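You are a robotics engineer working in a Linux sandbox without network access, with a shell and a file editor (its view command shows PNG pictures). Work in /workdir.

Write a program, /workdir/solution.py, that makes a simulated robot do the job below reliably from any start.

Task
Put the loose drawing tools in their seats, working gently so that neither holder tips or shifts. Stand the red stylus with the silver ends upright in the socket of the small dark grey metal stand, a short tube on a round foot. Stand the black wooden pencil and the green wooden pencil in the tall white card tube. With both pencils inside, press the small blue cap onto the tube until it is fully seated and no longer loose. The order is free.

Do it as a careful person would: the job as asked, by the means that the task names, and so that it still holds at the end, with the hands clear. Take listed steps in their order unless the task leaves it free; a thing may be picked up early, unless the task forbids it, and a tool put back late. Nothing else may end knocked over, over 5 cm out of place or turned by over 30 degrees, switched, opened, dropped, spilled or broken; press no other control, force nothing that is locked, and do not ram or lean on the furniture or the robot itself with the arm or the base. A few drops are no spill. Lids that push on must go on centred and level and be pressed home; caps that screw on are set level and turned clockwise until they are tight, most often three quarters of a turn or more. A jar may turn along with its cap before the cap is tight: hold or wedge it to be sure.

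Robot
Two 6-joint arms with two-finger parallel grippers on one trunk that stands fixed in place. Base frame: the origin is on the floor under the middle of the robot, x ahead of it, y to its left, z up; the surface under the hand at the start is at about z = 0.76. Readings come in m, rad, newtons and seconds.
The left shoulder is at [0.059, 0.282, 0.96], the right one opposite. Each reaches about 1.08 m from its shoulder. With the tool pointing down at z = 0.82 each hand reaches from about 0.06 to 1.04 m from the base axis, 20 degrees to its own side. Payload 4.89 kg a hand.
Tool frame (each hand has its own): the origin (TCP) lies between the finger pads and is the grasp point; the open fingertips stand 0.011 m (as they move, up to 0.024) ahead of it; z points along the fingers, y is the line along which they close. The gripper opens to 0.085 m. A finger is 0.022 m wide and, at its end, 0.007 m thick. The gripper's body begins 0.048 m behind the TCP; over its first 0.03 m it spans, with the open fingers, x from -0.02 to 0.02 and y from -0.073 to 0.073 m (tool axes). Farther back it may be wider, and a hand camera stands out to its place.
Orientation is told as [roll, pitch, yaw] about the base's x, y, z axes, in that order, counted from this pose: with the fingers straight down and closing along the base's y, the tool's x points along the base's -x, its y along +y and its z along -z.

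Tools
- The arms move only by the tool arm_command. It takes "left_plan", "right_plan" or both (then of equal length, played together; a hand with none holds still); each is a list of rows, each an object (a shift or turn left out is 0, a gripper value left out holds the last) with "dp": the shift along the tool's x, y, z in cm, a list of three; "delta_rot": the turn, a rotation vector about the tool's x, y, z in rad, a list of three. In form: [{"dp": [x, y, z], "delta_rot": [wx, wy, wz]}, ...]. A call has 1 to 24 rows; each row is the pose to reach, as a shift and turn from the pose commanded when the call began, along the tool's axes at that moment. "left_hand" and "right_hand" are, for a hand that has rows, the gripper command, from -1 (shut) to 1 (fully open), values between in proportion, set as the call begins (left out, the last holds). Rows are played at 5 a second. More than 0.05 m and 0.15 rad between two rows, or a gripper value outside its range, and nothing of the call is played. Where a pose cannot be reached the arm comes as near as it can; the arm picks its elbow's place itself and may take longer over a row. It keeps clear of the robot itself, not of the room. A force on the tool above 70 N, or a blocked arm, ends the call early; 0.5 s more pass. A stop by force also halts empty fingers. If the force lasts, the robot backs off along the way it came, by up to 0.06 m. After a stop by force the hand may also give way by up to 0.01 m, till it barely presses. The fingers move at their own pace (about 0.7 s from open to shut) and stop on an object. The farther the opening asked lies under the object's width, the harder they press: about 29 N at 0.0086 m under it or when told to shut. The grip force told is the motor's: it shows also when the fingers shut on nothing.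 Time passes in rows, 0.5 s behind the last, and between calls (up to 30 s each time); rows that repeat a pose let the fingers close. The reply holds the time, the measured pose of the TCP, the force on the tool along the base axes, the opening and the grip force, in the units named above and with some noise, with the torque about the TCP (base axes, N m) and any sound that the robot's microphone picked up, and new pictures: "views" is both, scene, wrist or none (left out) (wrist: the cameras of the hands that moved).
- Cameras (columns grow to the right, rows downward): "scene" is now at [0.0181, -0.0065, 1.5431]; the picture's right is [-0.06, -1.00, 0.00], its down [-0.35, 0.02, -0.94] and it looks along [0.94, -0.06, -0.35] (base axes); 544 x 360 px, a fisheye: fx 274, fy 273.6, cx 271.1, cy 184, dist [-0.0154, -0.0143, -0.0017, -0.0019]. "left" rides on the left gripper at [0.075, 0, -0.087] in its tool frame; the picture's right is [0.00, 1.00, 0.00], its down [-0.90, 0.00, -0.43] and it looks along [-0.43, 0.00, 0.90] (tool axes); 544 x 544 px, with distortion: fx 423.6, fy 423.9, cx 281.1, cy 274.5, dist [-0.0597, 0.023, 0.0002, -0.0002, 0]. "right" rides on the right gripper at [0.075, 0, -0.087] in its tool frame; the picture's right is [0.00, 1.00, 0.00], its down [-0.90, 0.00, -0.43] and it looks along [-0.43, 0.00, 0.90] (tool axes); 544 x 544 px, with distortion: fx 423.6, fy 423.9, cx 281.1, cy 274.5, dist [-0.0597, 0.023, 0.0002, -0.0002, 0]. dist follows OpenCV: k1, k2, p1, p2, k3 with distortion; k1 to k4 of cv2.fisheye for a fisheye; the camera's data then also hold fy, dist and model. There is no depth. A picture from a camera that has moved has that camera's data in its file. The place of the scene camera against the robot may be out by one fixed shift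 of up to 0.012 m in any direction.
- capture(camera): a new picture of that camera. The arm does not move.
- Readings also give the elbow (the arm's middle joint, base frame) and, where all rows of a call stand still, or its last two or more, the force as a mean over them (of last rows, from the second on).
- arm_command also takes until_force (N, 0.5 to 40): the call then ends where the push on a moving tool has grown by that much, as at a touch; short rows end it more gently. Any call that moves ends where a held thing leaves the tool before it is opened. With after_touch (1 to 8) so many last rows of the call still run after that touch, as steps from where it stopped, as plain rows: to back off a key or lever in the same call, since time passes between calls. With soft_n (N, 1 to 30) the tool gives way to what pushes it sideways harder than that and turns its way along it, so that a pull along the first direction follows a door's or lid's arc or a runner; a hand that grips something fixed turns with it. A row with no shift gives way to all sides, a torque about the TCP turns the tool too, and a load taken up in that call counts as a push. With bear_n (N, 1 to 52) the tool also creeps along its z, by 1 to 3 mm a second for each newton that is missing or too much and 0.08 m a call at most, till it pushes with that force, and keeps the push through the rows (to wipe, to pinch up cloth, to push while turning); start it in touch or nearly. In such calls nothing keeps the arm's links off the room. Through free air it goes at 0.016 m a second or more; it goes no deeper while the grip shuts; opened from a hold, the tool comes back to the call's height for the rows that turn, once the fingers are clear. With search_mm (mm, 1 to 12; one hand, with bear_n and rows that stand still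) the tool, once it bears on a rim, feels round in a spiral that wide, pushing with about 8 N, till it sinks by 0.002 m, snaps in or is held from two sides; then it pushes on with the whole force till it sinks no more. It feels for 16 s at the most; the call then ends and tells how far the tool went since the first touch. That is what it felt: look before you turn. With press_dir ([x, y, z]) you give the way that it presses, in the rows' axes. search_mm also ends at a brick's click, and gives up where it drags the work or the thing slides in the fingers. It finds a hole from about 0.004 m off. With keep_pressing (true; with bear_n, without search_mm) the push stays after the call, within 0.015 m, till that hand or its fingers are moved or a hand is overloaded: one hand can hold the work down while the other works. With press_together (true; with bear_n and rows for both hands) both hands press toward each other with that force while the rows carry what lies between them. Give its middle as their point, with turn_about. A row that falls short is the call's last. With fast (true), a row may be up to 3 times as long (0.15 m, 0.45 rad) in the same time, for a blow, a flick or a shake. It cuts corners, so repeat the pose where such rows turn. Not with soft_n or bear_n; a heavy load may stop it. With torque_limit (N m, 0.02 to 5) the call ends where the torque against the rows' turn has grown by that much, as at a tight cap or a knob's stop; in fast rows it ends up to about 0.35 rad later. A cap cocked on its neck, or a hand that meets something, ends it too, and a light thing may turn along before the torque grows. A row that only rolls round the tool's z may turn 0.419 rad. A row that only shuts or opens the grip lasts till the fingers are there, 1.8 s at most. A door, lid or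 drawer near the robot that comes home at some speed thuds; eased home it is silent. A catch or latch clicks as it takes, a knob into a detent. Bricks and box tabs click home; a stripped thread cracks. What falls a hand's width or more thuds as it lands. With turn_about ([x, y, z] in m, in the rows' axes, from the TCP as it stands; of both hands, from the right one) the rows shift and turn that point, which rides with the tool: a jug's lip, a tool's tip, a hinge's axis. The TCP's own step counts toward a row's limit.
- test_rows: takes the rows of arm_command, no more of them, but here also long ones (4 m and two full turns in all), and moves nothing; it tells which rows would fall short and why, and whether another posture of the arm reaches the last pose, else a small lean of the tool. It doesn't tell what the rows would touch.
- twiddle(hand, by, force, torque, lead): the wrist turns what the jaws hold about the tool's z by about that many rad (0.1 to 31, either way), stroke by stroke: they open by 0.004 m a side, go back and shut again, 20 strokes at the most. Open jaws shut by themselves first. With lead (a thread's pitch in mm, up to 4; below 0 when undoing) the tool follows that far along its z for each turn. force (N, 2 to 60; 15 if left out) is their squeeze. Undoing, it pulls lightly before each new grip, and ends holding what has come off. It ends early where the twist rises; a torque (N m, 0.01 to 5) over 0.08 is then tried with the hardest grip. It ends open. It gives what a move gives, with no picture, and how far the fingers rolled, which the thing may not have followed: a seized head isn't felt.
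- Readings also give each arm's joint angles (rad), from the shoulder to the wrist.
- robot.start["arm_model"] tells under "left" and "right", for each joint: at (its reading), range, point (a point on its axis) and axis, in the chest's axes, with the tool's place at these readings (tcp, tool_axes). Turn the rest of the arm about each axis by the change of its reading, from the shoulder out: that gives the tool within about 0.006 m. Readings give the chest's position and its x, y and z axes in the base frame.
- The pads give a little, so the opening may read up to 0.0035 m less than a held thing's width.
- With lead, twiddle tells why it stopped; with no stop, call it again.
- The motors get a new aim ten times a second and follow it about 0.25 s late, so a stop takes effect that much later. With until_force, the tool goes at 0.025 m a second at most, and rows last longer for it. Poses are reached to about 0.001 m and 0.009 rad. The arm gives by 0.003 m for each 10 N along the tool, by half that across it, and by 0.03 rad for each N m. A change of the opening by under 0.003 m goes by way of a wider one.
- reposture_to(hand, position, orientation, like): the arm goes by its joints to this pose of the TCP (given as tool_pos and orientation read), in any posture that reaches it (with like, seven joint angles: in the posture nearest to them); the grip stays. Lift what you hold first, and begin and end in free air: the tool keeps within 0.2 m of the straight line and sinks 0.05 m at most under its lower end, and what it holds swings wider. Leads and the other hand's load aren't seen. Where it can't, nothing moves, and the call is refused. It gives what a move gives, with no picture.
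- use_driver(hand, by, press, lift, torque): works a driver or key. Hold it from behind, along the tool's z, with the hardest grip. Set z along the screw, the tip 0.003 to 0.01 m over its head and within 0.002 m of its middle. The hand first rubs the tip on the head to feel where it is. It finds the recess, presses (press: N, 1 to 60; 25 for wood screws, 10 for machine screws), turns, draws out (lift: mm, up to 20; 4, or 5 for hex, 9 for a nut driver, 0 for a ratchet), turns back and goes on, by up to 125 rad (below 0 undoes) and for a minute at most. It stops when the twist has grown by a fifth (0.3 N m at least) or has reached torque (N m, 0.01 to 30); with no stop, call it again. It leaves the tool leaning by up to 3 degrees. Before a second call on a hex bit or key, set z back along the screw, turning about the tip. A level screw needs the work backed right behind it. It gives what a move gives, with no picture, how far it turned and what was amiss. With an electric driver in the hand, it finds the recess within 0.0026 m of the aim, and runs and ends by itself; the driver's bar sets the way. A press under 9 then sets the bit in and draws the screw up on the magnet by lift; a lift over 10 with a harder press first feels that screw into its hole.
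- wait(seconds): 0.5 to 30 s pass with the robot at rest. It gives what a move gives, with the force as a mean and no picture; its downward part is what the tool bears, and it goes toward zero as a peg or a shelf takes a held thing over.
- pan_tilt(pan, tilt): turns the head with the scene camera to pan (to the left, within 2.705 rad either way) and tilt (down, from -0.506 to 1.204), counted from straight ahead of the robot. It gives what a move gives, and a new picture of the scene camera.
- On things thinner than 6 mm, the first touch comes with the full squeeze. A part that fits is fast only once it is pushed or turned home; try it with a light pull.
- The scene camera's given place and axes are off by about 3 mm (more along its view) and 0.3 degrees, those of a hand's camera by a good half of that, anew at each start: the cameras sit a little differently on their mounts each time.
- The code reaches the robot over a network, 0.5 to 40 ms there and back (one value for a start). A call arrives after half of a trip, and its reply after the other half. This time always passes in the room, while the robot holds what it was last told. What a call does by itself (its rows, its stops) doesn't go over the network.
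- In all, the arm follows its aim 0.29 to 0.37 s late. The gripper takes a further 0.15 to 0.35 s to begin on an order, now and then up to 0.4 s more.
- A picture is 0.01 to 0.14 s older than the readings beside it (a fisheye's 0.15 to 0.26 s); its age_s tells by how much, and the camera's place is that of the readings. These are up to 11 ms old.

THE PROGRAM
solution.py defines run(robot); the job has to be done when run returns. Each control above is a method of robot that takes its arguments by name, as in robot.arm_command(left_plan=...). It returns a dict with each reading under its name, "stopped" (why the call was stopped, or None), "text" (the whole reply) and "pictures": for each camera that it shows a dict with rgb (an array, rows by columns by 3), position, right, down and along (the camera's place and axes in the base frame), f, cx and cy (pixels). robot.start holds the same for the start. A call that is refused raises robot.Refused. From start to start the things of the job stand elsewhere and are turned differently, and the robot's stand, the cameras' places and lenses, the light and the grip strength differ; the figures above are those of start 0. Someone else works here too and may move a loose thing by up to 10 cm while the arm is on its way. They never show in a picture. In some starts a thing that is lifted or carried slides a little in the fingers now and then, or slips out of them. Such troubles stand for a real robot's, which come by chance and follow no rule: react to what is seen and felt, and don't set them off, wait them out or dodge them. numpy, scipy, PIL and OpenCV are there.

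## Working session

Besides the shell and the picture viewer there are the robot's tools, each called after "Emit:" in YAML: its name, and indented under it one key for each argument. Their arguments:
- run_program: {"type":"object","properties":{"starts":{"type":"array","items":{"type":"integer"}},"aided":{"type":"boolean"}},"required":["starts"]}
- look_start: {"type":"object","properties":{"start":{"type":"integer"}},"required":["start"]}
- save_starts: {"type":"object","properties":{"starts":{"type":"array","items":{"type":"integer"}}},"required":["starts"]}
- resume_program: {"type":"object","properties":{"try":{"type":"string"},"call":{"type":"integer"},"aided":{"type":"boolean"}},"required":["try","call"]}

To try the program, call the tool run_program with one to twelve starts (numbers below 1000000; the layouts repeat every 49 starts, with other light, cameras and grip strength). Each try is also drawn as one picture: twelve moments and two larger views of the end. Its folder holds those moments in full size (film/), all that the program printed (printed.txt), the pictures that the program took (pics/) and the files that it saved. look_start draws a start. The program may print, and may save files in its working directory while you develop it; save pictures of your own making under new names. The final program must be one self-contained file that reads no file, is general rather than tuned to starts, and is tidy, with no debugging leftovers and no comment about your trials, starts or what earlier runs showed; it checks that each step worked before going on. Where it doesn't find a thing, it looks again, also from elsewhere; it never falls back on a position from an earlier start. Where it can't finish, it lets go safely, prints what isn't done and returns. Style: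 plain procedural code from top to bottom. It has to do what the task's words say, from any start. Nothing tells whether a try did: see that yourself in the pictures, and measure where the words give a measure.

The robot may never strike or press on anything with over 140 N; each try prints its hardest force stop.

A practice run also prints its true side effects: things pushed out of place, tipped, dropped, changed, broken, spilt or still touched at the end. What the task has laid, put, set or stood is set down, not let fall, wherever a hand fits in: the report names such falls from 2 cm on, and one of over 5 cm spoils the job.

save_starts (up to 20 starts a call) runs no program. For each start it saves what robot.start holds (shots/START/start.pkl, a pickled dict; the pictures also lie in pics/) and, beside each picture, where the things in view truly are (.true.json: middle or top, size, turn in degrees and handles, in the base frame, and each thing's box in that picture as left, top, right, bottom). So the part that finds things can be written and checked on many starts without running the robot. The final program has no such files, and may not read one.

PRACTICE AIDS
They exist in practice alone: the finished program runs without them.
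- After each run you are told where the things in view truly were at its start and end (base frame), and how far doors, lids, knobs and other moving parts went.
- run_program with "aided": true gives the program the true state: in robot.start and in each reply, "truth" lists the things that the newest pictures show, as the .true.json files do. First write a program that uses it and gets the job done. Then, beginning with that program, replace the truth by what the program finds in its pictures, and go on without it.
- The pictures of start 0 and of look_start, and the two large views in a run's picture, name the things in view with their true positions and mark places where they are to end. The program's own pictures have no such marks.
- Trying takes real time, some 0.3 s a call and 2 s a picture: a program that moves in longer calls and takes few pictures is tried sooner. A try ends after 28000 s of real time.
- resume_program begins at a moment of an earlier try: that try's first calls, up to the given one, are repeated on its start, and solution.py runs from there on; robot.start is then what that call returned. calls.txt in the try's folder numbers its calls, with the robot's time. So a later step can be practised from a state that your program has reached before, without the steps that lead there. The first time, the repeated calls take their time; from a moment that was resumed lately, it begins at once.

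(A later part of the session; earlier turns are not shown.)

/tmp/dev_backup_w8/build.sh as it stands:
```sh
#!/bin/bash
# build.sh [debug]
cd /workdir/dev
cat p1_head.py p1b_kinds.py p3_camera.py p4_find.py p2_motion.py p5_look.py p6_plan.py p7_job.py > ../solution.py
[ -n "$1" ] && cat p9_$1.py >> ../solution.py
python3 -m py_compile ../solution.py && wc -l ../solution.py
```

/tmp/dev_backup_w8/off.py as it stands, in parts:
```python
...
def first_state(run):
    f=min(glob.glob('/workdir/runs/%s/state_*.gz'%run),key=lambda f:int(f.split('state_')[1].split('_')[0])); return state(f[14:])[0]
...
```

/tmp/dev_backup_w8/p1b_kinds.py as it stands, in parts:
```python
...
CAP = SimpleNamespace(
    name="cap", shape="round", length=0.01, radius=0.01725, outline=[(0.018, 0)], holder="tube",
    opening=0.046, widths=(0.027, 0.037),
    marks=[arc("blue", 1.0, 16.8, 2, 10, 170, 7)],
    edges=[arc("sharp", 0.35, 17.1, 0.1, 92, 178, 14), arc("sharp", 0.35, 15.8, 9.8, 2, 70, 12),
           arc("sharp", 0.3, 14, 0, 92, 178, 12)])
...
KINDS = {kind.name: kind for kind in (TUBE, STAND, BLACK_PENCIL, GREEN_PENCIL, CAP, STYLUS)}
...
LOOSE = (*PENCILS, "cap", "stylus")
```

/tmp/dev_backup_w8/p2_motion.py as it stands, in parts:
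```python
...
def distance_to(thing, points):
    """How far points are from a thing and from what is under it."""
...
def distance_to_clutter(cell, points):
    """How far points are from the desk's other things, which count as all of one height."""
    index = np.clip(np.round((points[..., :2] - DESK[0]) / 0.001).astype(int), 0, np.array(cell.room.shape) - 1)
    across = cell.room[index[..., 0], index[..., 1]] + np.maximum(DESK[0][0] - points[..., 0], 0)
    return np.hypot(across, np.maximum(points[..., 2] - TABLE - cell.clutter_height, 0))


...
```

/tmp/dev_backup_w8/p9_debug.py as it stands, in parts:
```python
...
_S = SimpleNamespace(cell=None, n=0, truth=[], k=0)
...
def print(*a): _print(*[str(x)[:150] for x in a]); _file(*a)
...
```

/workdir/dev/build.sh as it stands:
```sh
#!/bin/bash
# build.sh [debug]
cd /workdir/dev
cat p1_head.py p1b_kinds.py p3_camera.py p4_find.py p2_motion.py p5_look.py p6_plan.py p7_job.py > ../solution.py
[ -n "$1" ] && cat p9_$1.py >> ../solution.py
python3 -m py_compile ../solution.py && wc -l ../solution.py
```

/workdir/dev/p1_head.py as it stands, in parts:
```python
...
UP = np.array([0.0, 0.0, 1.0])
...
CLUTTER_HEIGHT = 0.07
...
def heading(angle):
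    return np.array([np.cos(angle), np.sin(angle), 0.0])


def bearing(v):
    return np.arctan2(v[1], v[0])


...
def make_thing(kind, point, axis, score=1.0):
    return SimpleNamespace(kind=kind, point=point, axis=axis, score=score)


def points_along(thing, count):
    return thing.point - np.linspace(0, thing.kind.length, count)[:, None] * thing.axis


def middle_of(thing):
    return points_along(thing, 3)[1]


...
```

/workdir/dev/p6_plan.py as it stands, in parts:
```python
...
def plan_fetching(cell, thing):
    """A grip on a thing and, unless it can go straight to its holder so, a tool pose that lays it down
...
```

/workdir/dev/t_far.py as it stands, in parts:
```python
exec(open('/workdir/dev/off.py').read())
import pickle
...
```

Emit:
run_program:
  starts: [141,95,98,105,111,99,117,119]
  aided: true

```text
start 141: the program ran to its end; ended at 420 s after 171 calls; force stops 0; side effects: none; picture: runs/054_start141/film.png
truly, at the start (base frame, m): stylus middle [0.662, -0.038, 0.765], turned 66.0 degrees; stylus stand top [0.933, -0.059, 0.768], turned 85.0 degrees; drawing pencil middle [0.697, 0.239, 0.764], turned -4.0 degrees; pencil tube top [0.928, -0.248, 0.764], turned -18.0 degrees; drawing pencil middle [1.031, 0.183, 0.764], turned -106.0 degrees; card tube middle [0.928, -0.248, 0.86], turned -18.0 degrees; blue cap middle [0.67, -0.2, 0.765], turned -90.0 degrees
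truly, at the end (base frame, m): stylus middle [0.936, -0.06, 0.829], turned -39.0 degrees; stylus stand top [0.933, -0.059, 0.768], turned 85.0 degrees; pencil tube top [0.928, -0.248, 0.764], turned -19.0 degrees; card tube middle [0.928, -0.248, 0.86], turned -19.0 degrees
truly, parts that move: trackpad slides from 0 (shut) to 1 (open) mm: -0 at the start, -0 to -0 on the way, -0 at the end; right arrow key slides from 0 (shut) to 1 (open) mm: -0 at the start, -0 to -0 on the way, -0 at the end; down arrow key slides from 0 (shut) to 1 (open) mm: -0 at the start, -0 to -0 on the way, -0 at the end; left arrow key slides from 0 (shut) to 1 (open) mm: -0 at the start, -0 to -0 on the way, -0 at the end; up arrow key slides from 0 (shut) to 1 (open) mm: -0 at the start, -0 to -0 on the way, -0 at the end; right ctrl key slides from 0 (shut) to 1 (open) mm: -0 at the start, -0 to -0 on the way, -0 at the end; slash key slides from 0 (shut) to 1 (open) mm: -0 at the start, -0 to -0 on the way, -0 at the end; left ctrl key slides from 0 (shut) to 1 (open) mm: -0 at the start, -0 to -0 on the way, -0 at the end
All four things are seated.

start 95: the program ran to its end; ended at 341 s after 139 calls; force stops 0; side effects: none; picture: runs/054_start95/film.png
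truly, at the start (base frame, m): stylus middle [0.524, 0.06, 0.765], turned 167.0 degrees; stylus stand top [0.71, 0.084, 0.768], turned 109.0 degrees; drawing pencil middle [0.563, 0.277, 0.764], turned 106.0 degrees; pencil tube top [0.835, -0.217, 0.764], turned -146.0 degrees; drawing pencil middle [0.701, 0.493, 0.764], turned 76.0 degrees; card tube middle [0.835, -0.217, 0.86], turned -146.0 degrees; blue cap middle [0.57, -0.25, 0.765], turned -90.0 degrees
truly, at the end (base frame, m): stylus middle [0.711, 0.085, 0.829], turned 16.0 degrees; stylus stand top [0.71, 0.084, 0.768], turned 109.0 degrees; pencil tube top [0.834, -0.218, 0.764], turned -145.0 degrees; card tube middle [0.834, -0.218, 0.86], turned -145.0 degrees
truly, parts that move: trackpad slides from 0 (shut) to 1 (open) mm: -0 at the start, -0 to -0 on the way, -0 at the end; right arrow key slides from 0 (shut) to 1 (open) mm: -0 at the start, -0 to -0 on the way, -0 at the end; down arrow key slides from 0 (shut) to 1 (open) mm: -0 at the start, -0 to -0 on the way, -0 at the end; left arrow key slides from 0 (shut) to 1 (open) mm: -0 at the start, -0 to -0 on the way, -0 at the end; up arrow key slides from 0 (shut) to 1 (open) mm: -0 at the start, -0 to -0 on the way, -0 at the end; right ctrl key slides from 0 (shut) to 1 (open) mm: -0 at the start, -0 to -0 on the way, -0 at the end; menu key slides from 0 (shut) to 1 (open) mm: -0 at the start, -0 to -0 on the way, -0 at the end; laptop lid turns from 0 (shut) to 105 (open) degrees: 95.7 at the start, 95.7 to 95.7 on the way, 95.7 at the end
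All four things are seated.

start 98: the program ran to its end; ended at 354 s after 141 calls; force stops 0; side effects: none; picture: runs/054_start98/film.png
truly, at the start (base frame, m): stylus middle [0.779, 0.188, 0.765], turned 109.0 degrees; stylus stand top [1.018, 0.007, 0.768], turned 140.0 degrees; drawing pencil middle [0.72, 0.373, 0.764], turned 60.0 degrees; pencil tube top [0.716, -0.046, 0.764], turned -65.0 degrees; drawing pencil middle [0.93, 0.269, 0.764], turned 24.0 degrees; card tube middle [0.716, -0.046, 0.86], turned -65.0 degrees; blue cap middle [0.67, -0.2, 0.765], turned -90.0 degrees
truly, at the end (base frame, m): stylus middle [1.023, 0.008, 0.829], turned -4.0 degrees; stylus stand top [1.018, 0.007, 0.768], turned 140.0 degrees; pencil tube top [0.716, -0.046, 0.764], turned -66.0 degrees; card tube middle [0.716, -0.046, 0.86], turned -66.0 degrees
truly, parts that move: trackpad slides from 0 (shut) to 1 (open) mm: -0 at the start, -0 to -0 on the way, -0 at the end; laptop lid turns from 0 (shut) to 105 (open) degrees: 95.7 at the start, 95.7 to 95.7 on the way, 95.7 at the end; space bar slides from 0 (shut) to 1 (open) mm: -0 at the start, -0 to -0 on the way, -0 at the end; left alt key slides from 0 (shut) to 1 (open) mm: -0 at the start, -0 to -0 on the way, -0 at the end; fn key slides from 0 (shut) to 1 (open) mm: -0 at the start, -0 to -0 on the way, -0 at the end; right alt key slides from 0 (shut) to 1 (open) mm: -0 at the start, -0 to -0 on the way, -0 at the end; left ctrl key slides from 0 (shut) to 1 (open) mm: -0 at the start, -0 to -0 on the way, -0 at the end; letter v key slides from 0 (shut) to 1 (open) mm: -0 at the start, -0 to -0 on the way, -0 at the end
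All four things are seated.

start 105: the program ran to its end; ended at 376 s after 153 calls; force stops 0; side effects: none; picture: runs/054_start105/film.png
truly, at the start (base frame, m): stylus middle [0.723, 0.175, 0.765], turned 99.0 degrees; stylus stand top [0.789, 0.072, 0.768], turned -99.0 degrees; drawing pencil middle [0.611, 0.025, 0.764], turned 110.0 degrees; pencil tube top [0.549, -0.276, 0.764], turned -83.0 degrees; drawing pencil middle [0.593, 0.315, 0.764], turned 124.0 degrees; card tube middle [0.549, -0.276, 0.86], turned -83.0 degrees; blue cap middle [0.62, -0.3, 0.765], turned -90.0 degrees; stylus stand middle [0.789, 0.072, 0.785], turned -99.0 degrees
truly, at the end (base frame, m): stylus middle [0.794, 0.072, 0.829], turned -23.0 degrees; stylus stand top [0.789, 0.072, 0.768], turned -99.0 degrees; pencil tube top [0.549, -0.276, 0.764], turned -84.0 degrees; card tube middle [0.549, -0.276, 0.86], turned -84.0 degrees
truly, parts that move: trackpad slides from 0 (shut) to 1 (open) mm: -0 at the start, -0 to -0 on the way, -0 at the end; left ctrl key slides from 0 (shut) to 1 (open) mm: -0 at the start, -0 to -0 on the way, -0 at the end; fn key slides from 0 (shut) to 1 (open) mm: -0 at the start, -0 to -0 on the way, -0 at the end; left shift key slides from 0 (shut) to 1 (open) mm: -0 at the start, -0 to -0 on the way, -0 at the end; letter z key slides from 0 (shut) to 1 (open) mm: -0 at the start, -0 to -0 on the way, -0 at the end; caps lock key slides from 0 (shut) to 1 (open) mm: -0 at the start, -0 to -0 on the way, -0 at the end; letter a key slides from 0 (shut) to 1 (open) mm: -0 at the start, -0 to -0 on the way, -0 at the end; left alt key slides from 0 (shut) to 1 (open) mm: -0 at the start, -0 to -0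 on the way, -0 at the end
Trouble: the fingers stand 0.0 mm apart: they don't hold the black pencil.
All four things are seated.

start 111: the program ran to its end; ended at 382 s after 153 calls; force stops 0; side effects: none; picture: runs/054_start111/film.png
truly, at the start (base frame, m): stylus middle [0.64, -0.112, 0.765], turned 153.0 degrees; stylus stand top [0.57, 0.011, 0.768], turned -165.0 degrees; drawing pencil middle [0.517, 0.314, 0.764], turned -94.0 degrees; pencil tube top [0.71, -0.245, 0.764], turned 143.0 degrees; drawing pencil middle [0.896, 0.147, 0.764], turned -179.0 degrees; card tube middle [0.71, -0.245, 0.86], turned 143.0 degrees; blue cap middle [0.57, -0.25, 0.765], turned -90.0 degrees; stylus stand middle [0.57, 0.011, 0.785], turned -165.0 degrees
truly, at the end (base frame, m): stylus middle [0.57, 0.015, 0.829], turned 48.0 degrees; stylus stand top [0.57, 0.011, 0.768], turned -165.0 degrees; pencil tube top [0.709, -0.245, 0.764], turned 145.0 degrees; card tube middle [0.709, -0.245, 0.86], turned 145.0 degrees
truly, parts that move: trackpad slides from 0 (shut) to 1 (open) mm: -0 at the start, -0 to -0 on the way, -0 at the end; space bar slides from 0 (shut) to 1 (open) mm: -0 at the start, -0 to -0 on the way, -0 at the end; laptop lid turns from 0 (shut) to 105 (open) degrees: 95.7 at the start, 95.7 to 95.7 on the way, 95.7 at the end; letter z key slides from 0 (shut) to 1 (open) mm: -0 at the start, -0 to -0 on the way, -0 at the end; right alt key slides from 0 (shut) to 1 (open) mm: -0 at the start, -0 to -0 on the way, -0 at the end; menu key slides from 0 (shut) to 1 (open) mm: -0 at the start, -0 to -0 on the way, -0 at the end; right ctrl key slides from 0 (shut) to 1 (open) mm: -0 at the start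, -0 to -0 on the way, -0 at the end; left arrow key slides from 0 (shut) to 1 (open) mm: -0 at the start, -0 to -0 on the way, -0 at the end
All four things are seated.

start 99: the program ran to its end; ended at 359 s after 143 calls; force stops 0; side effects: none; picture: runs/054_start99/film.png
truly, at the start (base frame, m): stylus middle [0.733, -0.081, 0.765], turned -105.0 degrees; stylus stand top [0.965, 0.13, 0.768], turned 3.0 degrees; drawing pencil middle [0.875, 0.205, 0.764], turned -64.0 degrees; pencil tube top [0.544, -0.41, 0.764], turned -89.0 degrees; drawing pencil middle [0.643, 0.226, 0.764], turned 79.0 degrees; card tube middle [0.544, -0.41, 0.86], turned -89.0 degrees; blue cap middle [0.62, -0.25, 0.765], turned -90.0 degrees
truly, at the end (base frame, m): stylus middle [0.965, 0.134, 0.829], turned 126.0 degrees; stylus stand top [0.965, 0.13, 0.768], turned 3.0 degrees; pencil tube top [0.544, -0.41, 0.764], turned -88.0 degrees; card tube middle [0.544, -0.41, 0.86], turned -88.0 degrees; blue cap middle [0.544, -0.41, 0.957], turned 2.0 degrees
truly, parts that move: trackpad slides from 0 (shut) to 1 (open) mm: -0 at the start, -0 to -0 on the way, -0 at the end; space bar slides from 0 (shut) to 1 (open) mm: -0 at the start, -0 to -0 on the way, -0 at the end; laptop lid turns from 0 (shut) to 105 (open) degrees: 95.7 at the start, 95.7 to 95.7 on the way, 95.7 at the end; left ctrl key slides from 0 (shut) to 1 (open) mm: -0 at the start, -0 to -0 on the way, -0 at the end; fn key slides from 0 (shut) to 1 (open) mm: -0 at the start, -0 to -0 on the way, -0 at the end; left shift key slides from 0 (shut) to 1 (open) mm: -0 at the start, -0 to -0 on the way, -0 at the end; left alt key slides from 0 (shut) to 1 (open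) mm: -0 at the start, -0 to -0 on the way, -0 at the end; caps lock key slides from 0 (shut) to 1 (open) mm: -0 at the start, -0 to -0 on the way, -0 at the end
All four things are seated.

start 117: the program ran to its end; ended at 391 s after 164 calls; force stops 0; side effects: none; picture: runs/054_start117/film.png
truly, at the start (base frame, m): stylus middle [0.649, 0.135, 0.765], turned 25.0 degrees; stylus stand top [0.815, 0.019, 0.768], turned -106.0 degrees; drawing pencil middle [0.748, 0.451, 0.764], turned -142.0 degrees; pencil tube top [0.879, -0.186, 0.764], turned 140.0 degrees; drawing pencil middle [0.593, 0.249, 0.764], turned -157.0 degrees; card tube middle [0.879, -0.186, 0.86], turned 140.0 degrees; blue cap middle [0.62, -0.25, 0.765], turned -90.0 degrees
truly, at the end (base frame, m): stylus middle [0.818, 0.017, 0.829], turned -54.0 degrees; stylus stand top [0.815, 0.019, 0.768], turned -106.0 degrees; pencil tube top [0.879, -0.186, 0.764], turned 141.0 degrees; card tube middle [0.879, -0.186, 0.86], turned 141.0 degrees
truly, parts that move: trackpad slides from 0 (shut) to 1 (open) mm: -0 at the start, -0 to -0 on the way, -0 at the end; left arrow key slides from 0 (shut) to 1 (open) mm: -0 at the start, -0 to -0 on the way, -0 at the end; down arrow key slides from 0 (shut) to 1 (open) mm: -0 at the start, -0 to -0 on the way, -0 at the end; right arrow key slides from 0 (shut) to 1 (open) mm: -0 at the start, -0 to -0 on the way, -0 at the end; right ctrl key slides from 0 (shut) to 1 (open) mm: -0 at the start, -0 to -0 on the way, -0 at the end; menu key slides from 0 (shut) to 1 (open) mm: -0 at the start, -0 to -0 on the way, -0 at the end; right shift key slides from 0 (shut) to 1 (open) mm: -0 at the start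, -0 to -0 on the way, -0 at the end; enter key slides from 0 (shut) to 1 (open) mm: -0 at the start, -0 to -0 on the way, -0 at the end
Trouble: the fingers stand 0.1 mm apart: they don't hold the black pencil.
Trouble: the right arm was stopped on its way (stopped in row 11 (right hand): the held thing left the tool).
All four things are seated.

start 119: the program ran to its end; ended at 467 s after 185 calls; force stops 0; side effects: none; picture: runs/054_start119/film.png
truly, at the start (base frame, m): stylus middle [0.641, 0.076, 0.765], turned 27.0 degrees; stylus stand top [0.875, -0.113, 0.768], turned 30.0 degrees; drawing pencil middle [0.639, 0.396, 0.764], turned -12.0 degrees; pencil tube top [0.797, -0.42, 0.764], turned -34.0 degrees; drawing pencil middle [0.975, 0.228, 0.764], turned 164.0 degrees; card tube middle [0.797, -0.42, 0.86], turned -34.0 degrees; blue cap middle [0.62, -0.3, 0.765], turned -90.0 degrees; computer mouse middle [0.875, -0.46, 0.779], turned 6.0 degrees
truly, at the end (base frame, m): stylus middle [0.878, -0.115, 0.829], turned -70.0 degrees; stylus stand top [0.875, -0.113, 0.768], turned 30.0 degrees; pencil tube top [0.797, -0.42, 0.764], turned -36.0 degrees; card tube middle [0.797, -0.42, 0.86], turned -36.0 degrees
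truly, parts that move: trackpad slides from 0 (shut) to 1 (open) mm: -0 at the start, -0 to -0 on the way, -0 at the end; laptop lid turns from 0 (shut) to 105 (open) degrees: 95.7 at the start, 95.7 to 95.7 on the way, 95.7 at the end; left ctrl key slides from 0 (shut) to 1 (open) mm: -0 at the start, -0 to -0 on the way, -0 at the end; left shift key slides from 0 (shut) to 1 (open) mm: -0 at the start, -0 to -0 on the way, -0 at the end; fn key slides from 0 (shut) to 1 (open) mm: -0 at the start, -0 to -0 on the way, -0 at the end; left alt key slides from 0 (shut) to 1 (open) mm: -0 at the start, -0 to -0 on the way, -0 at the end; letter z key slides from 0 (shut) to 1 (open) mm: -0 at the start, -0 to -0 on the way, -0 at the end; letter x key slides from 0 (shut) to 1 (open) mm: -0 at the start, -0 to -0 on the way, -0 at the end
Trouble: the fingers stand 0.0 mm apart: they don't hold the green pencil.
All four things are seated.
```

```bash
cd /workdir/runs && python3 /tmp/tilt.py 054 | cut -c1-200; grep -h "pressed" 054_*/log.txt | cut -d']' -f2 | sort | uniq -c; for d in 054_*; do grep -A3 "CHECK cap_is_on" $d/log.txt | grep "blue cap" | tail -1 | awk '{printf "%s ", $6}'; done; echo; sed -n '/PICK green/,/picked/p' 054_start141/log.txt | grep -E "Trouble|picked|PICK" | cut -c1-120; python3 /tmp/miss.py 054
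```

```text
054_start105 grasp -0.35 est tilt along  -0.1 across   0.1 true 0 sc 0.53 | pos err along -0.7 z -0.2 | shift along  0.0 across  0.0 | cap z 0.962 tilt 0 Fz 3.5
054_start111 grasp  0.01 est tilt along  -0.4 across   0.1 true 0 sc 0.49 | pos err along -0.8 z  0.6 | shift along  1.0 across -0.0 | cap z 0.962 tilt 0 Fz -0.8
054_start117 grasp -0.34 est tilt along  -0.2 across  -0.2 true 0 sc 0.41 | pos err along -0.5 z  0.2 | shift along  0.0 across  0.0 | cap z 0.962 tilt 1 Fz 1.4
054_start119 grasp -0.00 est tilt along   0.0 across  -0.2 true 0 sc 0.42 | pos err along  0.7 z  0.7 | shift along  0.0 across  0.0 | cap z 0.961 tilt 2 Fz 3.0
054_start141 grasp -0.34 est tilt along  -0.2 across   0.1 true 0 sc 0.42 | pos err along  0.4 z  0.5 | shift along  0.0 across  0.0 | cap z 0.963 tilt 10 Fz 4.7
054_start95  grasp  0.00 est tilt along  -0.1 across  -0.2 true 0 sc 0.39 | pos err along -0.7 z  0.7 | shift along  0.7 across  1.2 | cap z 0.963 tilt 6 Fz 4.0
054_start98  grasp -0.00 est tilt along  -0.2 across   0.1 true 1 sc 0.69 | pos err along -0.9 z -0.4 | shift along  0.0 across  0.0 | cap z 0.961 tilt 1 Fz 2.9
054_start99  grasp -0.34 est tilt along   0.1 across  -0.5 true 1 sc 0.45 | pos err along  0.4 z  0.3 | shift along  0.0 across  0.0 | cap z 0.958 tilt 0 Fz 1.4
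      8    pressed (0, 0) 17 True
0.957] 0.957] 0.957] 0.957] 0.957] 0.957] 0.957] 0.957] 
[54 t=145] PICK green pencil left [1.0259 0.1833 0.7863] z [ 0.55  0.33 -0.77] cost 5.13
[63 t=172]   picked w=0.0065 pt [-0.0775  0.     -0.0346] ax [-0.764  0.    -0.645] sc 1.00
[72 t=200] PICK green pencil right [ 0.7926 -0.0832  0.7849] z [ 0.  0. -1.] cost 1.55
[80 t=218]   picked w=0.0074 pt [0.1672 0.     0.0202] ax [1.    0.    0.002] sc 1.00
054_start105 err [0. 1.] moved along -42 across 39 turn 2  0276g 0276g 0s 0s 0119s 0119s 0119g 0119t 0853t
054_start117 err [ 2. -1.] moved along 50 across 26 turn 5  0281g 0281g 0001s 0001s 0122s 0122s 0122g 0852t
054_start119 err [-0.  1.] moved along -40 across 34 turn 2  0281g 0281g 0s 0s 0117s 0117s 0122g 0853t
```

```bash
cd /workdir/dev && cat > t_scatter.py <<'EOF'
exec(open('/workdir/dev/off.py').read())
import copy, time
rng=np.random.default_rng(int(sys.argv[1])); N=int(sys.argv[2])
runs=sys.argv[3:]
tot={}; 
for run in runs:
    base=first_state(run); base.clutter_height=CLUTTER_HEIGHT
    for name in LOOSE:
        if name not in base.things: continue
        kind=KINDS[name]
        for k in range(N):
            cell=copy.copy(base); cell.things=dict(base.things); cell.tried=[]; _S.cell=cell
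            for o in LOOSE[:LOOSE.index(name)]: cell.things.pop(o,None)
            t0=base.things[name]; m0=middle_of(t0); h=base.things[kind.holder].point
            for _ in range(200):
                if k%2==0: m=m0+rng.uniform(0.04,0.1)*heading(rng.uniform(0,7)); a=bearing(t0.axis)+rng.normal(0,0.1)
                else: m=m0+rng.uniform(0,1)*(h-m0)*[1,1,0]+rng.normal(0,0.05,3)*[1,1,0]; a=rng.uniform(0,7)
                t=make_thing(kind,m+0.005*UP,UP) if kind is CAP else make_thing(kind,m+kind.length/2*heading(a),heading(a))
                P=points_along(t,24); cell.clutter_height=CLUTTER_HEIGHT
                gap=min([distance_to_clutter(cell,P).min()]+[distance_to(o,P).min() for n,o in cell.things.items() if n!=name])-kind.radius
                if gap>0.002 and m[0]>cell.desk_edge+0.015: break
            cell.things[name]=t
            try: g,p=plan_fetching(cell,t); r='direct' if p is None else 'relay'
            except Trouble:
                r='FAIL'; near=min([(distance_to(o,P).min()-kind.radius,n) for n,o in cell.things.items() if n!=name]+[(distance_to_clutter(cell,P).min()-kind.radius,'clutter')])
                print(run,name,'moved' if k%2==0 else 'dropped',np.round(m[:2],3),'yaw %.0f'%np.degrees(a),'gap %.3f %s'%near,flush=True)
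            key=(name,'moved' if k%2==0 else 'dropped',r); tot[key]=tot.get(key,0)+1
print(sorted(tot.items()))
EOF
cd /workdir/runs; A=$(ls -d 043_* 054_start141 054_start95); B=$(ls -d 048_* 033_start2[4-9]); cd ../dev; (OMP_NUM_THREADS=1 timeout 560 python3 t_scatter.py 1 8 $A > /tmp/sc1.txt 2>&1 &); OMP_NUM_THREADS=1 timeout 560 python3 t_scatter.py 2 8 $B > /tmp/sc2.txt 2>&1; sleep 5; cat /tmp/sc1.txt /tmp/sc2.txt | cut -c1-700
```

```text
043_start58 black pencil dropped [0.804 0.224] yaw 330 gap 0.002 green pencil
[(('black pencil', 'dropped', 'FAIL'), 1), (('black pencil', 'dropped', 'direct'), 42), (('black pencil', 'dropped', 'relay'), 13), (('black pencil', 'moved', 'direct'), 51), (('black pencil', 'moved', 'relay'), 5), (('cap', 'dropped', 'direct'), 56), (('cap', 'moved', 'direct'), 56), (('green pencil', 'dropped', 'direct'), 38), (('green pencil', 'dropped', 'relay'), 18), (('green pencil', 'moved', 'direct'), 35), (('green pencil', 'moved', 'relay'), 21), (('stylus', 'dropped', 'direct'), 39), (('stylus', 'dropped', 'relay'), 17), (('stylus', 'moved', 'direct'), 39), (('stylus', 'moved', 'relay'), 17)]
048_start61 cap dropped [ 0.918 -0.228] yaw 341 gap 0.010 tube
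```

```bash
cd /workdir/dev && ./build.sh && cp ../solution.py final_candidate_2.py && awk 'length>120' ../solution.py | wc -l; grep -nE "open\(|imwrite|truth|pickle" ../solution.py; python3 -m pyflakes ../solution.py 2>&1 | head; python3 -c "
import numpy as np
r=np.random.default_rng(2024); lay=r.permutation(49); s=[int(l+49*r.integers(20,20000)) for l in lay]
print(s[:12],[x%49 for x in s[:12]]); print(s[12:24],[x%49 for x in s[12:24]]); print(s[24:36],[x%49 for x in s[24:36]]); print(s[36:],[x%49 for x in s[36:]])"
```

```text
1545 ../solution.py
0
python3.13: No module named pyflakes
[767369, 458359, 950225, 259633, 377765, 871280, 604473, 281272, 364663, 758489, 357012, 478025] [29, 13, 17, 31, 24, 11, 9, 12, 5, 18, 47, 30]
[479920, 459186, 477874, 945678, 237304, 880377, 192523, 78370, 311102, 241054, 627091, 181930] [14, 7, 26, 27, 46, 43, 2, 19, 1, 23, 38, 42]
[201243, 887471, 796466, 543180, 896409, 364833, 70839, 817413, 87328, 342449, 449890, 668315] [0, 32, 20, 15, 3, 28, 34, 44, 10, 37, 21, 4]
[122212, 224566, 84762, 24312, 178889, 682507, 531450, 330766, 673195, 335833, 970715, 271041, 665901] [6, 48, 41, 8, 39, 35, 45, 16, 33, 36, 25, 22, 40]
```

Emit:
run_program:
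  starts: [767369,458359,950225,259633,377765,871280,604473,281272,364663,758489,357012,478025]
  aided: false

```text
start 767369: the program ran to its end; ended at 357 s after 153 calls; force stops 0; side effects: none; picture: runs/055_start767369/film.png
truly, at the start (base frame, m): stylus middle [0.615, -0.109, 0.765], turned 131.0 degrees; stylus stand top [0.783, -0.116, 0.768], turned -43.0 degrees; drawing pencil middle [0.697, 0.076, 0.764], turned -61.0 degrees; pencil tube top [0.734, -0.379, 0.764], turned -115.0 degrees; drawing pencil middle [0.59, 0.289, 0.764], turned -158.0 degrees; card tube middle [0.734, -0.379, 0.86], turned -115.0 degrees; blue cap middle [0.62, -0.25, 0.765], turned -90.0 degrees; computer mouse middle [0.875, -0.41, 0.779], turned 6.0 degrees; stylus stand middle [0.783, -0.116, 0.785], turned -43.0 degrees
truly, at the end (base frame, m): stylus middle [0.783, -0.112, 0.829], turned 66.0 degrees; stylus stand top [0.783, -0.116, 0.768], turned -43.0 degrees; pencil tube top [0.732, -0.38, 0.764], turned -113.0 degrees; card tube middle [0.732, -0.38, 0.86], turned -113.0 degrees
truly, parts that move: trackpad slides from 0 (shut) to 1 (open) mm: -0 at the start, -0 to -0 on the way, -0 at the end; space bar slides from 0 (shut) to 1 (open) mm: -0 at the start, -0 to -0 on the way, -0 at the end; right arrow key slides from 0 (shut) to 1 (open) mm: -0 at the start, -0 to -0 on the way, -0 at the end; left alt key slides from 0 (shut) to 1 (open) mm: -0 at the start, -0 to -0 on the way, -0 at the end; letter n key slides from 0 (shut) to 1 (open) mm: -0 at the start, -0 to -0 on the way, -0 at the end; left arrow key slides from 0 (shut) to 1 (open) mm: -0 at the start, -0 to -0 on the way, -0 at the end; menu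 key slides from 0 (shut) to 1 (open) mm: -0 at the start, -0 to -0 on the way, -0 at the end; right alt key slides from 0 (shut) to 1 (open) mm: -0 at the start, -0 to -0 on the way, -0 at the end
Trouble: the fingers stand 0.0 mm apart: they don't hold the green pencil.
All four things are seated.

start 458359: the program ran to its end; ended at 371 s after 152 calls; force stops 0; side effects: none; picture: runs/055_start458359/film.png
truly, at the start (base frame, m): stylus middle [0.64, -0.112, 0.765], turned 153.0 degrees; stylus stand top [0.57, 0.011, 0.768], turned -165.0 degrees; drawing pencil middle [0.517, 0.314, 0.764], turned -94.0 degrees; pencil tube top [0.71, -0.245, 0.764], turned 143.0 degrees; drawing pencil middle [0.896, 0.147, 0.764], turned -179.0 degrees; card tube middle [0.71, -0.245, 0.86], turned 143.0 degrees; blue cap middle [0.57, -0.25, 0.765], turned -90.0 degrees; stylus stand middle [0.57, 0.011, 0.785], turned -165.0 degrees
truly, at the end (base frame, m): stylus middle [0.571, 0.014, 0.829], turned 20.0 degrees; stylus stand top [0.57, 0.011, 0.768], turned -165.0 degrees; pencil tube top [0.709, -0.244, 0.764], turned 145.0 degrees; card tube middle [0.709, -0.244, 0.86], turned 145.0 degrees
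truly, parts that move: trackpad slides from 0 (shut) to 1 (open) mm: -0 at the start, -0 to -0 on the way, -0 at the end; right arrow key slides from 0 (shut) to 1 (open) mm: -0 at the start, -0 to -0 on the way, -0 at the end; down arrow key slides from 0 (shut) to 1 (open) mm: -0 at the start, -0 to -0 on the way, -0 at the end; laptop lid turns from 0 (shut) to 105 (open) degrees: 95.7 at the start, 95.7 to 95.7 on the way, 95.7 at the end; letter x key slides from 0 (shut) to 1 (open) mm: -0 at the start, -0 to -0 on the way, -0 at the end; letter s key slides from 0 (shut) to 1 (open) mm: -0 at the start, -0 to -0 on the way, -0 at the end; space bar slides from 0 (shut) to 1 (open) mm: -0 at the start, -0 to -0 on the way, -0 at the end; right alt key slides from 0 (shut) to 1 (open) mm: -0 at the start, -0 to -0 on the way, -0 at the end
All four things are seated.

start 950225: the program ran to its end; ended at 413 s after 172 calls; force stops 0; side effects: none; picture: runs/055_start950225/film.png
truly, at the start (base frame, m): stylus middle [0.88, -0.149, 0.765], turned -117.0 degrees; stylus stand top [0.62, 0.03, 0.768], turned -50.0 degrees; drawing pencil middle [0.623, 0.252, 0.764], turned 85.0 degrees; pencil tube top [0.819, -0.332, 0.764], turned -148.0 degrees; drawing pencil middle [1.005, 0.188, 0.764], turned -64.0 degrees; card tube middle [0.819, -0.332, 0.86], turned -148.0 degrees; blue cap middle [0.62, -0.3, 0.765], turned -90.0 degrees; stylus stand middle [0.62, 0.03, 0.785], turned -50.0 degrees
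truly, at the end (base frame, m): stylus middle [0.616, 0.033, 0.829], turned 122.0 degrees; stylus stand top [0.62, 0.03, 0.768], turned -50.0 degrees; pencil tube top [0.819, -0.332, 0.764], turned -148.0 degrees; card tube middle [0.819, -0.332, 0.86], turned -148.0 degrees
truly, parts that move: trackpad slides from 0 (shut) to 1 (open) mm: -0 at the start, -0 to -0 on the way, -0 at the end; laptop lid turns from 0 (shut) to 105 (open) degrees: 95.7 at the start, 95.7 to 95.7 on the way, 95.7 at the end; right arrow key slides from 0 (shut) to 1 (open) mm: -0 at the start, -0 to -0 on the way, -0 at the end; down arrow key slides from 0 (shut) to 1 (open) mm: -0 at the start, -0 to -0 on the way, -0 at the end; left arrow key slides from 0 (shut) to 1 (open) mm: -0 at the start, -0 to -0 on the way, -0 at the end; up arrow key slides from 0 (shut) to 1 (open) mm: -0 at the start, -0 to -0 on the way, -0 at the end; right shift key slides from 0 (shut) to 1 (open) mm: -0 at the start, -0 to -0 on the way, -0 at the end
All four things are seated.

start 259633: the program ran to its end; ended at 415 s after 172 calls; force stops 0; side effects: none; picture: runs/055_start259633/film.png
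truly, at the start (base frame, m): stylus middle [0.794, -0.079, 0.765], turned -8.0 degrees; stylus stand top [0.789, 0.145, 0.768], turned 74.0 degrees; drawing pencil middle [0.561, 0.38, 0.764], turned 129.0 degrees; pencil tube top [0.745, 0.007, 0.764], turned 127.0 degrees; drawing pencil middle [0.679, 0.381, 0.764], turned 98.0 degrees; card tube middle [0.745, 0.007, 0.86], turned 127.0 degrees; blue cap middle [0.57, -0.2, 0.765], turned -90.0 degrees; stylus stand middle [0.789, 0.145, 0.785], turned 74.0 degrees
truly, at the end (base frame, m): stylus middle [0.793, 0.146, 0.829], turned -3.0 degrees; stylus stand top [0.789, 0.145, 0.768], turned 74.0 degrees; pencil tube top [0.742, 0.006, 0.764], turned 126.0 degrees; card tube middle [0.742, 0.006, 0.86], turned 126.0 degrees
truly, parts that move: trackpad slides from 0 (shut) to 1 (open) mm: -0 at the start, -0 to -0 on the way, -0 at the end; left alt key slides from 0 (shut) to 1 (open) mm: -0 at the start, -0 to -0 on the way, -0 at the end; space bar slides from 0 (shut) to 1 (open) mm: -0 at the start, -0 to -0 on the way, -0 at the end; fn key slides from 0 (shut) to 1 (open) mm: -0 at the start, -0 to -0 on the way, -0 at the end; left ctrl key slides from 0 (shut) to 1 (open) mm: -0 at the start, -0 to -0 on the way, -0 at the end; right alt key slides from 0 (shut) to 1 (open) mm: -0 at the start, -0 to -0 on the way, -0 at the end; menu key slides from 0 (shut) to 1 (open) mm: -0 at the start, -0 to -0 on the way, -0 at the end; letter c key slides from 0 (shut) to 1 (open) mm: -0 at the start, -0 to -0 on the way, -0 at the end
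Trouble: the fingertips came to rest 9 mm over the table.
All four things are seated.

start 377765: the program ran to its end; ended at 386 s after 164 calls; force stops 0; side effects: none; picture: runs/055_start377765/film.png
truly, at the start (base frame, m): stylus middle [0.582, -0.009, 0.765], turned -82.0 degrees; stylus stand top [0.962, -0.003, 0.768], turned -153.0 degrees; drawing pencil middle [0.777, 0.506, 0.764], turned -20.0 degrees; pencil tube top [0.798, -0.144, 0.764], turned 115.0 degrees; drawing pencil middle [0.901, 0.211, 0.764], turned -160.0 degrees; card tube middle [0.798, -0.144, 0.86], turned 115.0 degrees; blue cap middle [0.62, -0.2, 0.765], turned -90.0 degrees
truly, at the end (base frame, m): stylus middle [0.967, -0.004, 0.829], turned -36.0 degrees; stylus stand top [0.962, -0.003, 0.768], turned -153.0 degrees; pencil tube top [0.794, -0.142, 0.764], turned 113.0 degrees; card tube middle [0.794, -0.142, 0.86], turned 113.0 degrees
truly, parts that move: trackpad slides from 0 (shut) to 1 (open) mm: -0 at the start, -0 to -0 on the way, -0 at the end; left arrow key slides from 0 (shut) to 1 (open) mm: -0 at the start, -0 to -0 on the way, -0 at the end; down arrow key slides from 0 (shut) to 1 (open) mm: -0 at the start, -0 to -0 on the way, -0 at the end; right arrow key slides from 0 (shut) to 1 (open) mm: -0 at the start, -0 to -0 on the way, -0 at the end; right ctrl key slides from 0 (shut) to 1 (open) mm: -0 at the start, -0 to -0 on the way, -0 at the end; menu key slides from 0 (shut) to 1 (open) mm: -0 at the start, -0 to -0 on the way, -0 at the end; laptop lid turns from 0 (shut) to 105 (open) degrees: 95.7 at the start, 95.7 to 95.7 on the way, 95.7 at the end; left ctrl key slides from 0 (shut) to 1 (open) mm: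 -0 at the start, -0 to -0 on the way, -0 at the end
All four things are seated.

start 871280: the program ran to its end; ended at 342 s after 144 calls; force stops 0; side effects: none; picture: runs/055_start871280/film.png
truly, at the start (base frame, m): stylus middle [0.627, 0.141, 0.765], turned 112.0 degrees; stylus stand top [0.965, 0.187, 0.768], turned 107.0 degrees; drawing pencil middle [0.582, 0.514, 0.764], turned 145.0 degrees; pencil tube top [0.719, -0.247, 0.764], turned -117.0 degrees; drawing pencil middle [0.758, 0.22, 0.764], turned -104.0 degrees; card tube middle [0.719, -0.247, 0.86], turned -117.0 degrees; blue cap middle [0.62, -0.2, 0.765], turned -90.0 degrees
truly, at the end (base frame, m): stylus middle [0.97, 0.188, 0.829], turned -5.0 degrees; stylus stand top [0.965, 0.187, 0.768], turned 107.0 degrees; pencil tube top [0.719, -0.247, 0.764], turned -117.0 degrees; card tube middle [0.719, -0.247, 0.86], turned -117.0 degrees
truly, parts that move: trackpad slides from 0 (shut) to 1 (open) mm: -0 at the start, -0 to -0 on the way, -0 at the end; laptop lid turns from 0 (shut) to 105 (open) degrees: 95.7 at the start, 95.7 to 95.7 on the way, 95.7 at the end; left ctrl key slides from 0 (shut) to 1 (open) mm: -0 at the start, -0 to -0 on the way, -0 at the end; fn key slides from 0 (shut) to 1 (open) mm: -0 at the start, -0 to -0 on the way, -0 at the end; left shift key slides from 0 (shut) to 1 (open) mm: -0 at the start, -0 to -0 on the way, -0 at the end; left alt key slides from 0 (shut) to 1 (open) mm: -0 at the start, -0 to -0 on the way, -0 at the end; caps lock key slides from 0 (shut) to 1 (open) mm: -0 at the start, -0 to -0 on the way, -0 at the end; letter z key slides from 0 (shut) to 1 (open) mm: -0 at the start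, -0 to -0 on the way, -0 at the end
All four things are seated.

start 604473: the program ran to its end; ended at 564 s after 235 calls; force stops 0; side effects: none; picture: runs/055_start604473/film.png
truly, at the start (base frame, m): stylus middle [0.831, 0.119, 0.765], turned 3.0 degrees; stylus stand top [0.712, -0.085, 0.768], turned 164.0 degrees; drawing pencil middle [0.706, 0.349, 0.764], turned 26.0 degrees; pencil tube top [0.889, -0.266, 0.764], turned -141.0 degrees; drawing pencil middle [0.798, 0.245, 0.764], turned 154.0 degrees; card tube middle [0.889, -0.266, 0.86], turned -141.0 degrees; blue cap middle [0.67, -0.25, 0.765], turned -90.0 degrees; stylus stand middle [0.712, -0.085, 0.785], turned 164.0 degrees
truly, at the end (base frame, m): stylus middle [0.712, -0.086, 0.829], turned -122.0 degrees; stylus stand top [0.713, -0.085, 0.768], turned 164.0 degrees; pencil tube top [0.889, -0.266, 0.764], turned -141.0 degrees; card tube middle [0.889, -0.266, 0.86], turned -141.0 degrees
truly, parts that move: trackpad slides from 0 (shut) to 1 (open) mm: -0 at the start, -0 to -0 on the way, -0 at the end; right arrow key slides from 0 (shut) to 1 (open) mm: -0 at the start, -0 to -0 on the way, -0 at the end; down arrow key slides from 0 (shut) to 1 (open) mm: -0 at the start, -0 to -0 on the way, -0 at the end; up arrow key slides from 0 (shut) to 1 (open) mm: -0 at the start, -0 to -0 on the way, -0 at the end; right shift key slides from 0 (shut) to 1 (open) mm: -0 at the start, -0 to -0 on the way, -0 at the end; left arrow key slides from 0 (shut) to 1 (open) mm: -0 at the start, -0 to -0 on the way, -0 at the end; left ctrl key slides from 0 (shut) to 1 (open) mm: -0 at the start, -0 to -0 on the way, -0 at the end; fn key slides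 from 0 (shut) to 1 (open) mm: -0 at the start, -0 to -0 on the way, -0 at the end
Trouble: the fingers stand 0.1 mm apart: they don't hold the green pencil.
Trouble: the left hand can't bring the green pencil to its holder as it holds it.
Trouble: the right arm was stopped on its way (stopped in row 12 (right hand): the held thing left the tool).
Trouble: the fingers stand 0.2 mm apart: they don't hold the green pencil.
All four things are seated.

start 281272: the program ran to its end; ended at 355 s after 155 calls; force stops 0; side effects: none; picture: runs/055_start281272/film.png
truly, at the start (base frame, m): stylus middle [0.626, -0.106, 0.765], turned 47.0 degrees; stylus stand top [0.905, -0.026, 0.768], turned 20.0 degrees; drawing pencil middle [0.655, 0.128, 0.764], turned -98.0 degrees; pencil tube top [0.869, -0.224, 0.764], turned 134.0 degrees; drawing pencil middle [0.707, 0.439, 0.764], turned 166.0 degrees; card tube middle [0.869, -0.224, 0.86], turned 134.0 degrees; blue cap middle [0.62, -0.3, 0.765], turned -90.0 degrees
truly, at the end (base frame, m): stylus middle [0.91, -0.027, 0.829], turned -34.0 degrees; stylus stand top [0.905, -0.026, 0.768], turned 20.0 degrees; pencil tube top [0.869, -0.224, 0.764], turned 132.0 degrees; card tube middle [0.869, -0.224, 0.86], turned 132.0 degrees
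truly, parts that move: trackpad slides from 0 (shut) to 1 (open) mm: -0 at the start, -0 to -0 on the way, -0 at the end; left arrow key slides from 0 (shut) to 1 (open) mm: -0 at the start, -0 to -0 on the way, -0 at the end; down arrow key slides from 0 (shut) to 1 (open) mm: -0 at the start, -0 to -0 on the way, -0 at the end; right arrow key slides from 0 (shut) to 1 (open) mm: -0 at the start, -0 to -0 on the way, -0 at the end; right ctrl key slides from 0 (shut) to 1 (open) mm: -0 at the start, -0 to -0 on the way, -0 at the end; menu key slides from 0 (shut) to 1 (open) mm: -0 at the start, -0 to -0 on the way, -0 at the end; up arrow key slides from 0 (shut) to 1 (open) mm: -0 at the start, -0 to -0 on the way, -0 at the end; right alt key slides from 0 (shut) to 1 (open) mm: -0 at the start, -0 to -0 on the way, -0 at the end
Trouble: the fingers stand 0.0 mm apart: they don't hold the green pencil.
All four things are seated.

start 364663: the program ran to its end; ended at 576 s after 231 calls; force stops 0; side effects: none; picture: runs/055_start364663/film.png
truly, at the start (base frame, m): stylus middle [0.821, 0.287, 0.765], turned -52.0 degrees; stylus stand top [0.935, -0.063, 0.768], turned -110.0 degrees; drawing pencil middle [0.892, 0.094, 0.764], turned -19.0 degrees; pencil tube top [0.986, -0.273, 0.764], turned -39.0 degrees; drawing pencil middle [0.819, 0.5, 0.764], turned 120.0 degrees; card tube middle [0.986, -0.273, 0.86], turned -39.0 degrees; blue cap middle [0.67, -0.25, 0.765], turned -90.0 degrees
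truly, at the end (base frame, m): stylus middle [0.939, -0.06, 0.829], turned 31.0 degrees; stylus stand top [0.935, -0.063, 0.768], turned -110.0 degrees; pencil tube top [0.985, -0.274, 0.764], turned -41.0 degrees; card tube middle [0.985, -0.274, 0.86], turned -41.0 degrees
truly, parts that move: trackpad slides from 0 (shut) to 1 (open) mm: -0 at the start, -0 to -0 on the way, -0 at the end; left ctrl key slides from 0 (shut) to 1 (open) mm: -0 at the start, -0 to -0 on the way, -0 at the end; fn key slides from 0 (shut) to 1 (open) mm: -0 at the start, -0 to -0 on the way, -0 at the end; left alt key slides from 0 (shut) to 1 (open) mm: -0 at the start, -0 to -0 on the way, -0 at the end; left shift key slides from 0 (shut) to 1 (open) mm: -0 at the start, -0 to -0 on the way, -0 at the end; letter z key slides from 0 (shut) to 1 (open) mm: -0 at the start, -0 to -0 on the way, -0 at the end; caps lock key slides from 0 (shut) to 1 (open) mm: -0 at the start, -0 to -0 on the way, -0 at the end; slash key slides from 0 (shut) to 1 (open) mm: -0 at the start, -0 to -0 on the way, -0 at the end
Trouble: the fingers stand 0.0 mm apart: they don't hold the black pencil.
Trouble: the fingers stand 0.0 mm apart: they don't hold the black pencil.
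Trouble: the left arm was stopped on its way (stopped in row 14 (left hand): the held thing left the tool).
All four things are seated.

start 758489: the program ran to its end; ended at 334 s after 141 calls; force stops 0; side effects: none; picture: runs/055_start758489/film.png
truly, at the start (base frame, m): stylus middle [0.65, 0.066, 0.765], turned 103.0 degrees; stylus stand top [0.864, 0.105, 0.768], turned 23.0 degrees; drawing pencil middle [0.835, 0.371, 0.764], turned 83.0 degrees; pencil tube top [0.833, -0.135, 0.764], turned 171.0 degrees; drawing pencil middle [0.685, 0.365, 0.764], turned 58.0 degrees; card tube middle [0.833, -0.135, 0.86], turned 171.0 degrees; blue cap middle [0.67, -0.25, 0.765], turned -90.0 degrees
truly, at the end (base frame, m): stylus middle [0.865, 0.109, 0.829], turned 47.0 degrees; stylus stand top [0.864, 0.105, 0.768], turned 23.0 degrees; pencil tube top [0.833, -0.135, 0.764], turned 169.0 degrees; card tube middle [0.833, -0.135, 0.86], turned 169.0 degrees
truly, parts that move: trackpad slides from 0 (shut) to 1 (open) mm: -0 at the start, -0 to -0 on the way, -0 at the end; right alt key slides from 0 (shut) to 1 (open) mm: -0 at the start, -0 to -0 on the way, -0 at the end; left arrow key slides from 0 (shut) to 1 (open) mm: -0 at the start, -0 to -0 on the way, -0 at the end; menu key slides from 0 (shut) to 1 (open) mm: -0 at the start, -0 to -0 on the way, -0 at the end; right ctrl key slides from 0 (shut) to 1 (open) mm: -0 at the start, -0 to -0 on the way, -0 at the end; down arrow key slides from 0 (shut) to 1 (open) mm: -0 at the start, -0 to -0 on the way, -0 at the end; left ctrl key slides from 0 (shut) to 1 (open) mm: -0 at the start, -0 to -0 on the way, -0 at the end; fn key slides from 0 (shut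) to 1 (open) mm: -0 at the start, -0 to -0 on the way, -0 at the end
All four things are seated.

start 357012: the program ran to its end; ended at 344 s after 147 calls; force stops 0; side effects: none; picture: runs/055_start357012/film.png
truly, at the start (base frame, m): stylus middle [0.678, -0.091, 0.765], turned 174.0 degrees; stylus stand top [0.85, 0.109, 0.768], turned -22.0 degrees; drawing pencil middle [0.666, 0.308, 0.764], turned -78.0 degrees; pencil tube top [0.772, -0.164, 0.764], turned -66.0 degrees; drawing pencil middle [0.627, 0.054, 0.764], turned -24.0 degrees; card tube middle [0.772, -0.164, 0.86], turned -66.0 degrees; blue cap middle [0.62, -0.3, 0.765], turned -90.0 degrees
truly, at the end (base frame, m): stylus middle [0.855, 0.109, 0.829], turned -17.0 degrees; stylus stand top [0.85, 0.109, 0.768], turned -22.0 degrees; pencil tube top [0.771, -0.164, 0.764], turned -67.0 degrees; card tube middle [0.771, -0.164, 0.86], turned -67.0 degrees
truly, parts that move: trackpad slides from 0 (shut) to 1 (open) mm: -0 at the start, -0 to -0 on the way, -0 at the end; right alt key slides from 0 (shut) to 1 (open) mm: -0 at the start, -0 to -0 on the way, -0 at the end; space bar slides from 0 (shut) to 1 (open) mm: -0 at the start, -0 to -0 on the way, -0 at the end; menu key slides from 0 (shut) to 1 (open) mm: -0 at the start, -0 to -0 on the way, -0 at the end; left arrow key slides from 0 (shut) to 1 (open) mm: -0 at the start, -0 to -0 on the way, -0 at the end; right ctrl key slides from 0 (shut) to 1 (open) mm: -0 at the start, -0 to -0 on the way, -0 at the end; down arrow key slides from 0 (shut) to 1 (open) mm: -0 at the start, -0 to -0 on the way, -0 at the end; left alt key slides from 0 (shut) to 1 (open) mm: -0 at the start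, -0 to -0 on the way, -0 at the end
All four things are seated.

start 478025: the program ran to its end; ended at 337 s after 136 calls; force stops 0; side effects: none; picture: runs/055_start478025/film.png
truly, at the start (base frame, m): stylus middle [0.572, -0.086, 0.765], turned -165.0 degrees; stylus stand top [0.635, 0.137, 0.768], turned -4.0 degrees; drawing pencil middle [0.581, 0.486, 0.764], turned 141.0 degrees; pencil tube top [0.739, -0.27, 0.764], turned 80.0 degrees; drawing pencil middle [0.799, 0.346, 0.764], turned 136.0 degrees; card tube middle [0.739, -0.27, 0.86], turned 80.0 degrees; blue cap middle [0.62, -0.2, 0.765], turned -90.0 degrees; stylus stand middle [0.635, 0.137, 0.785], turned -4.0 degrees
truly, at the end (base frame, m): stylus middle [0.639, 0.14, 0.829], turned 18.0 degrees; stylus stand top [0.635, 0.137, 0.768], turned -4.0 degrees; pencil tube top [0.736, -0.271, 0.764], turned 82.0 degrees; card tube middle [0.736, -0.271, 0.86], turned 82.0 degrees
truly, parts that move: trackpad slides from 0 (shut) to 1 (open) mm: -0 at the start, -0 to -0 on the way, -0 at the end; space bar slides from 0 (shut) to 1 (open) mm: -0 at the start, -0 to -0 on the way, -0 at the end
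All four things are seated.
```

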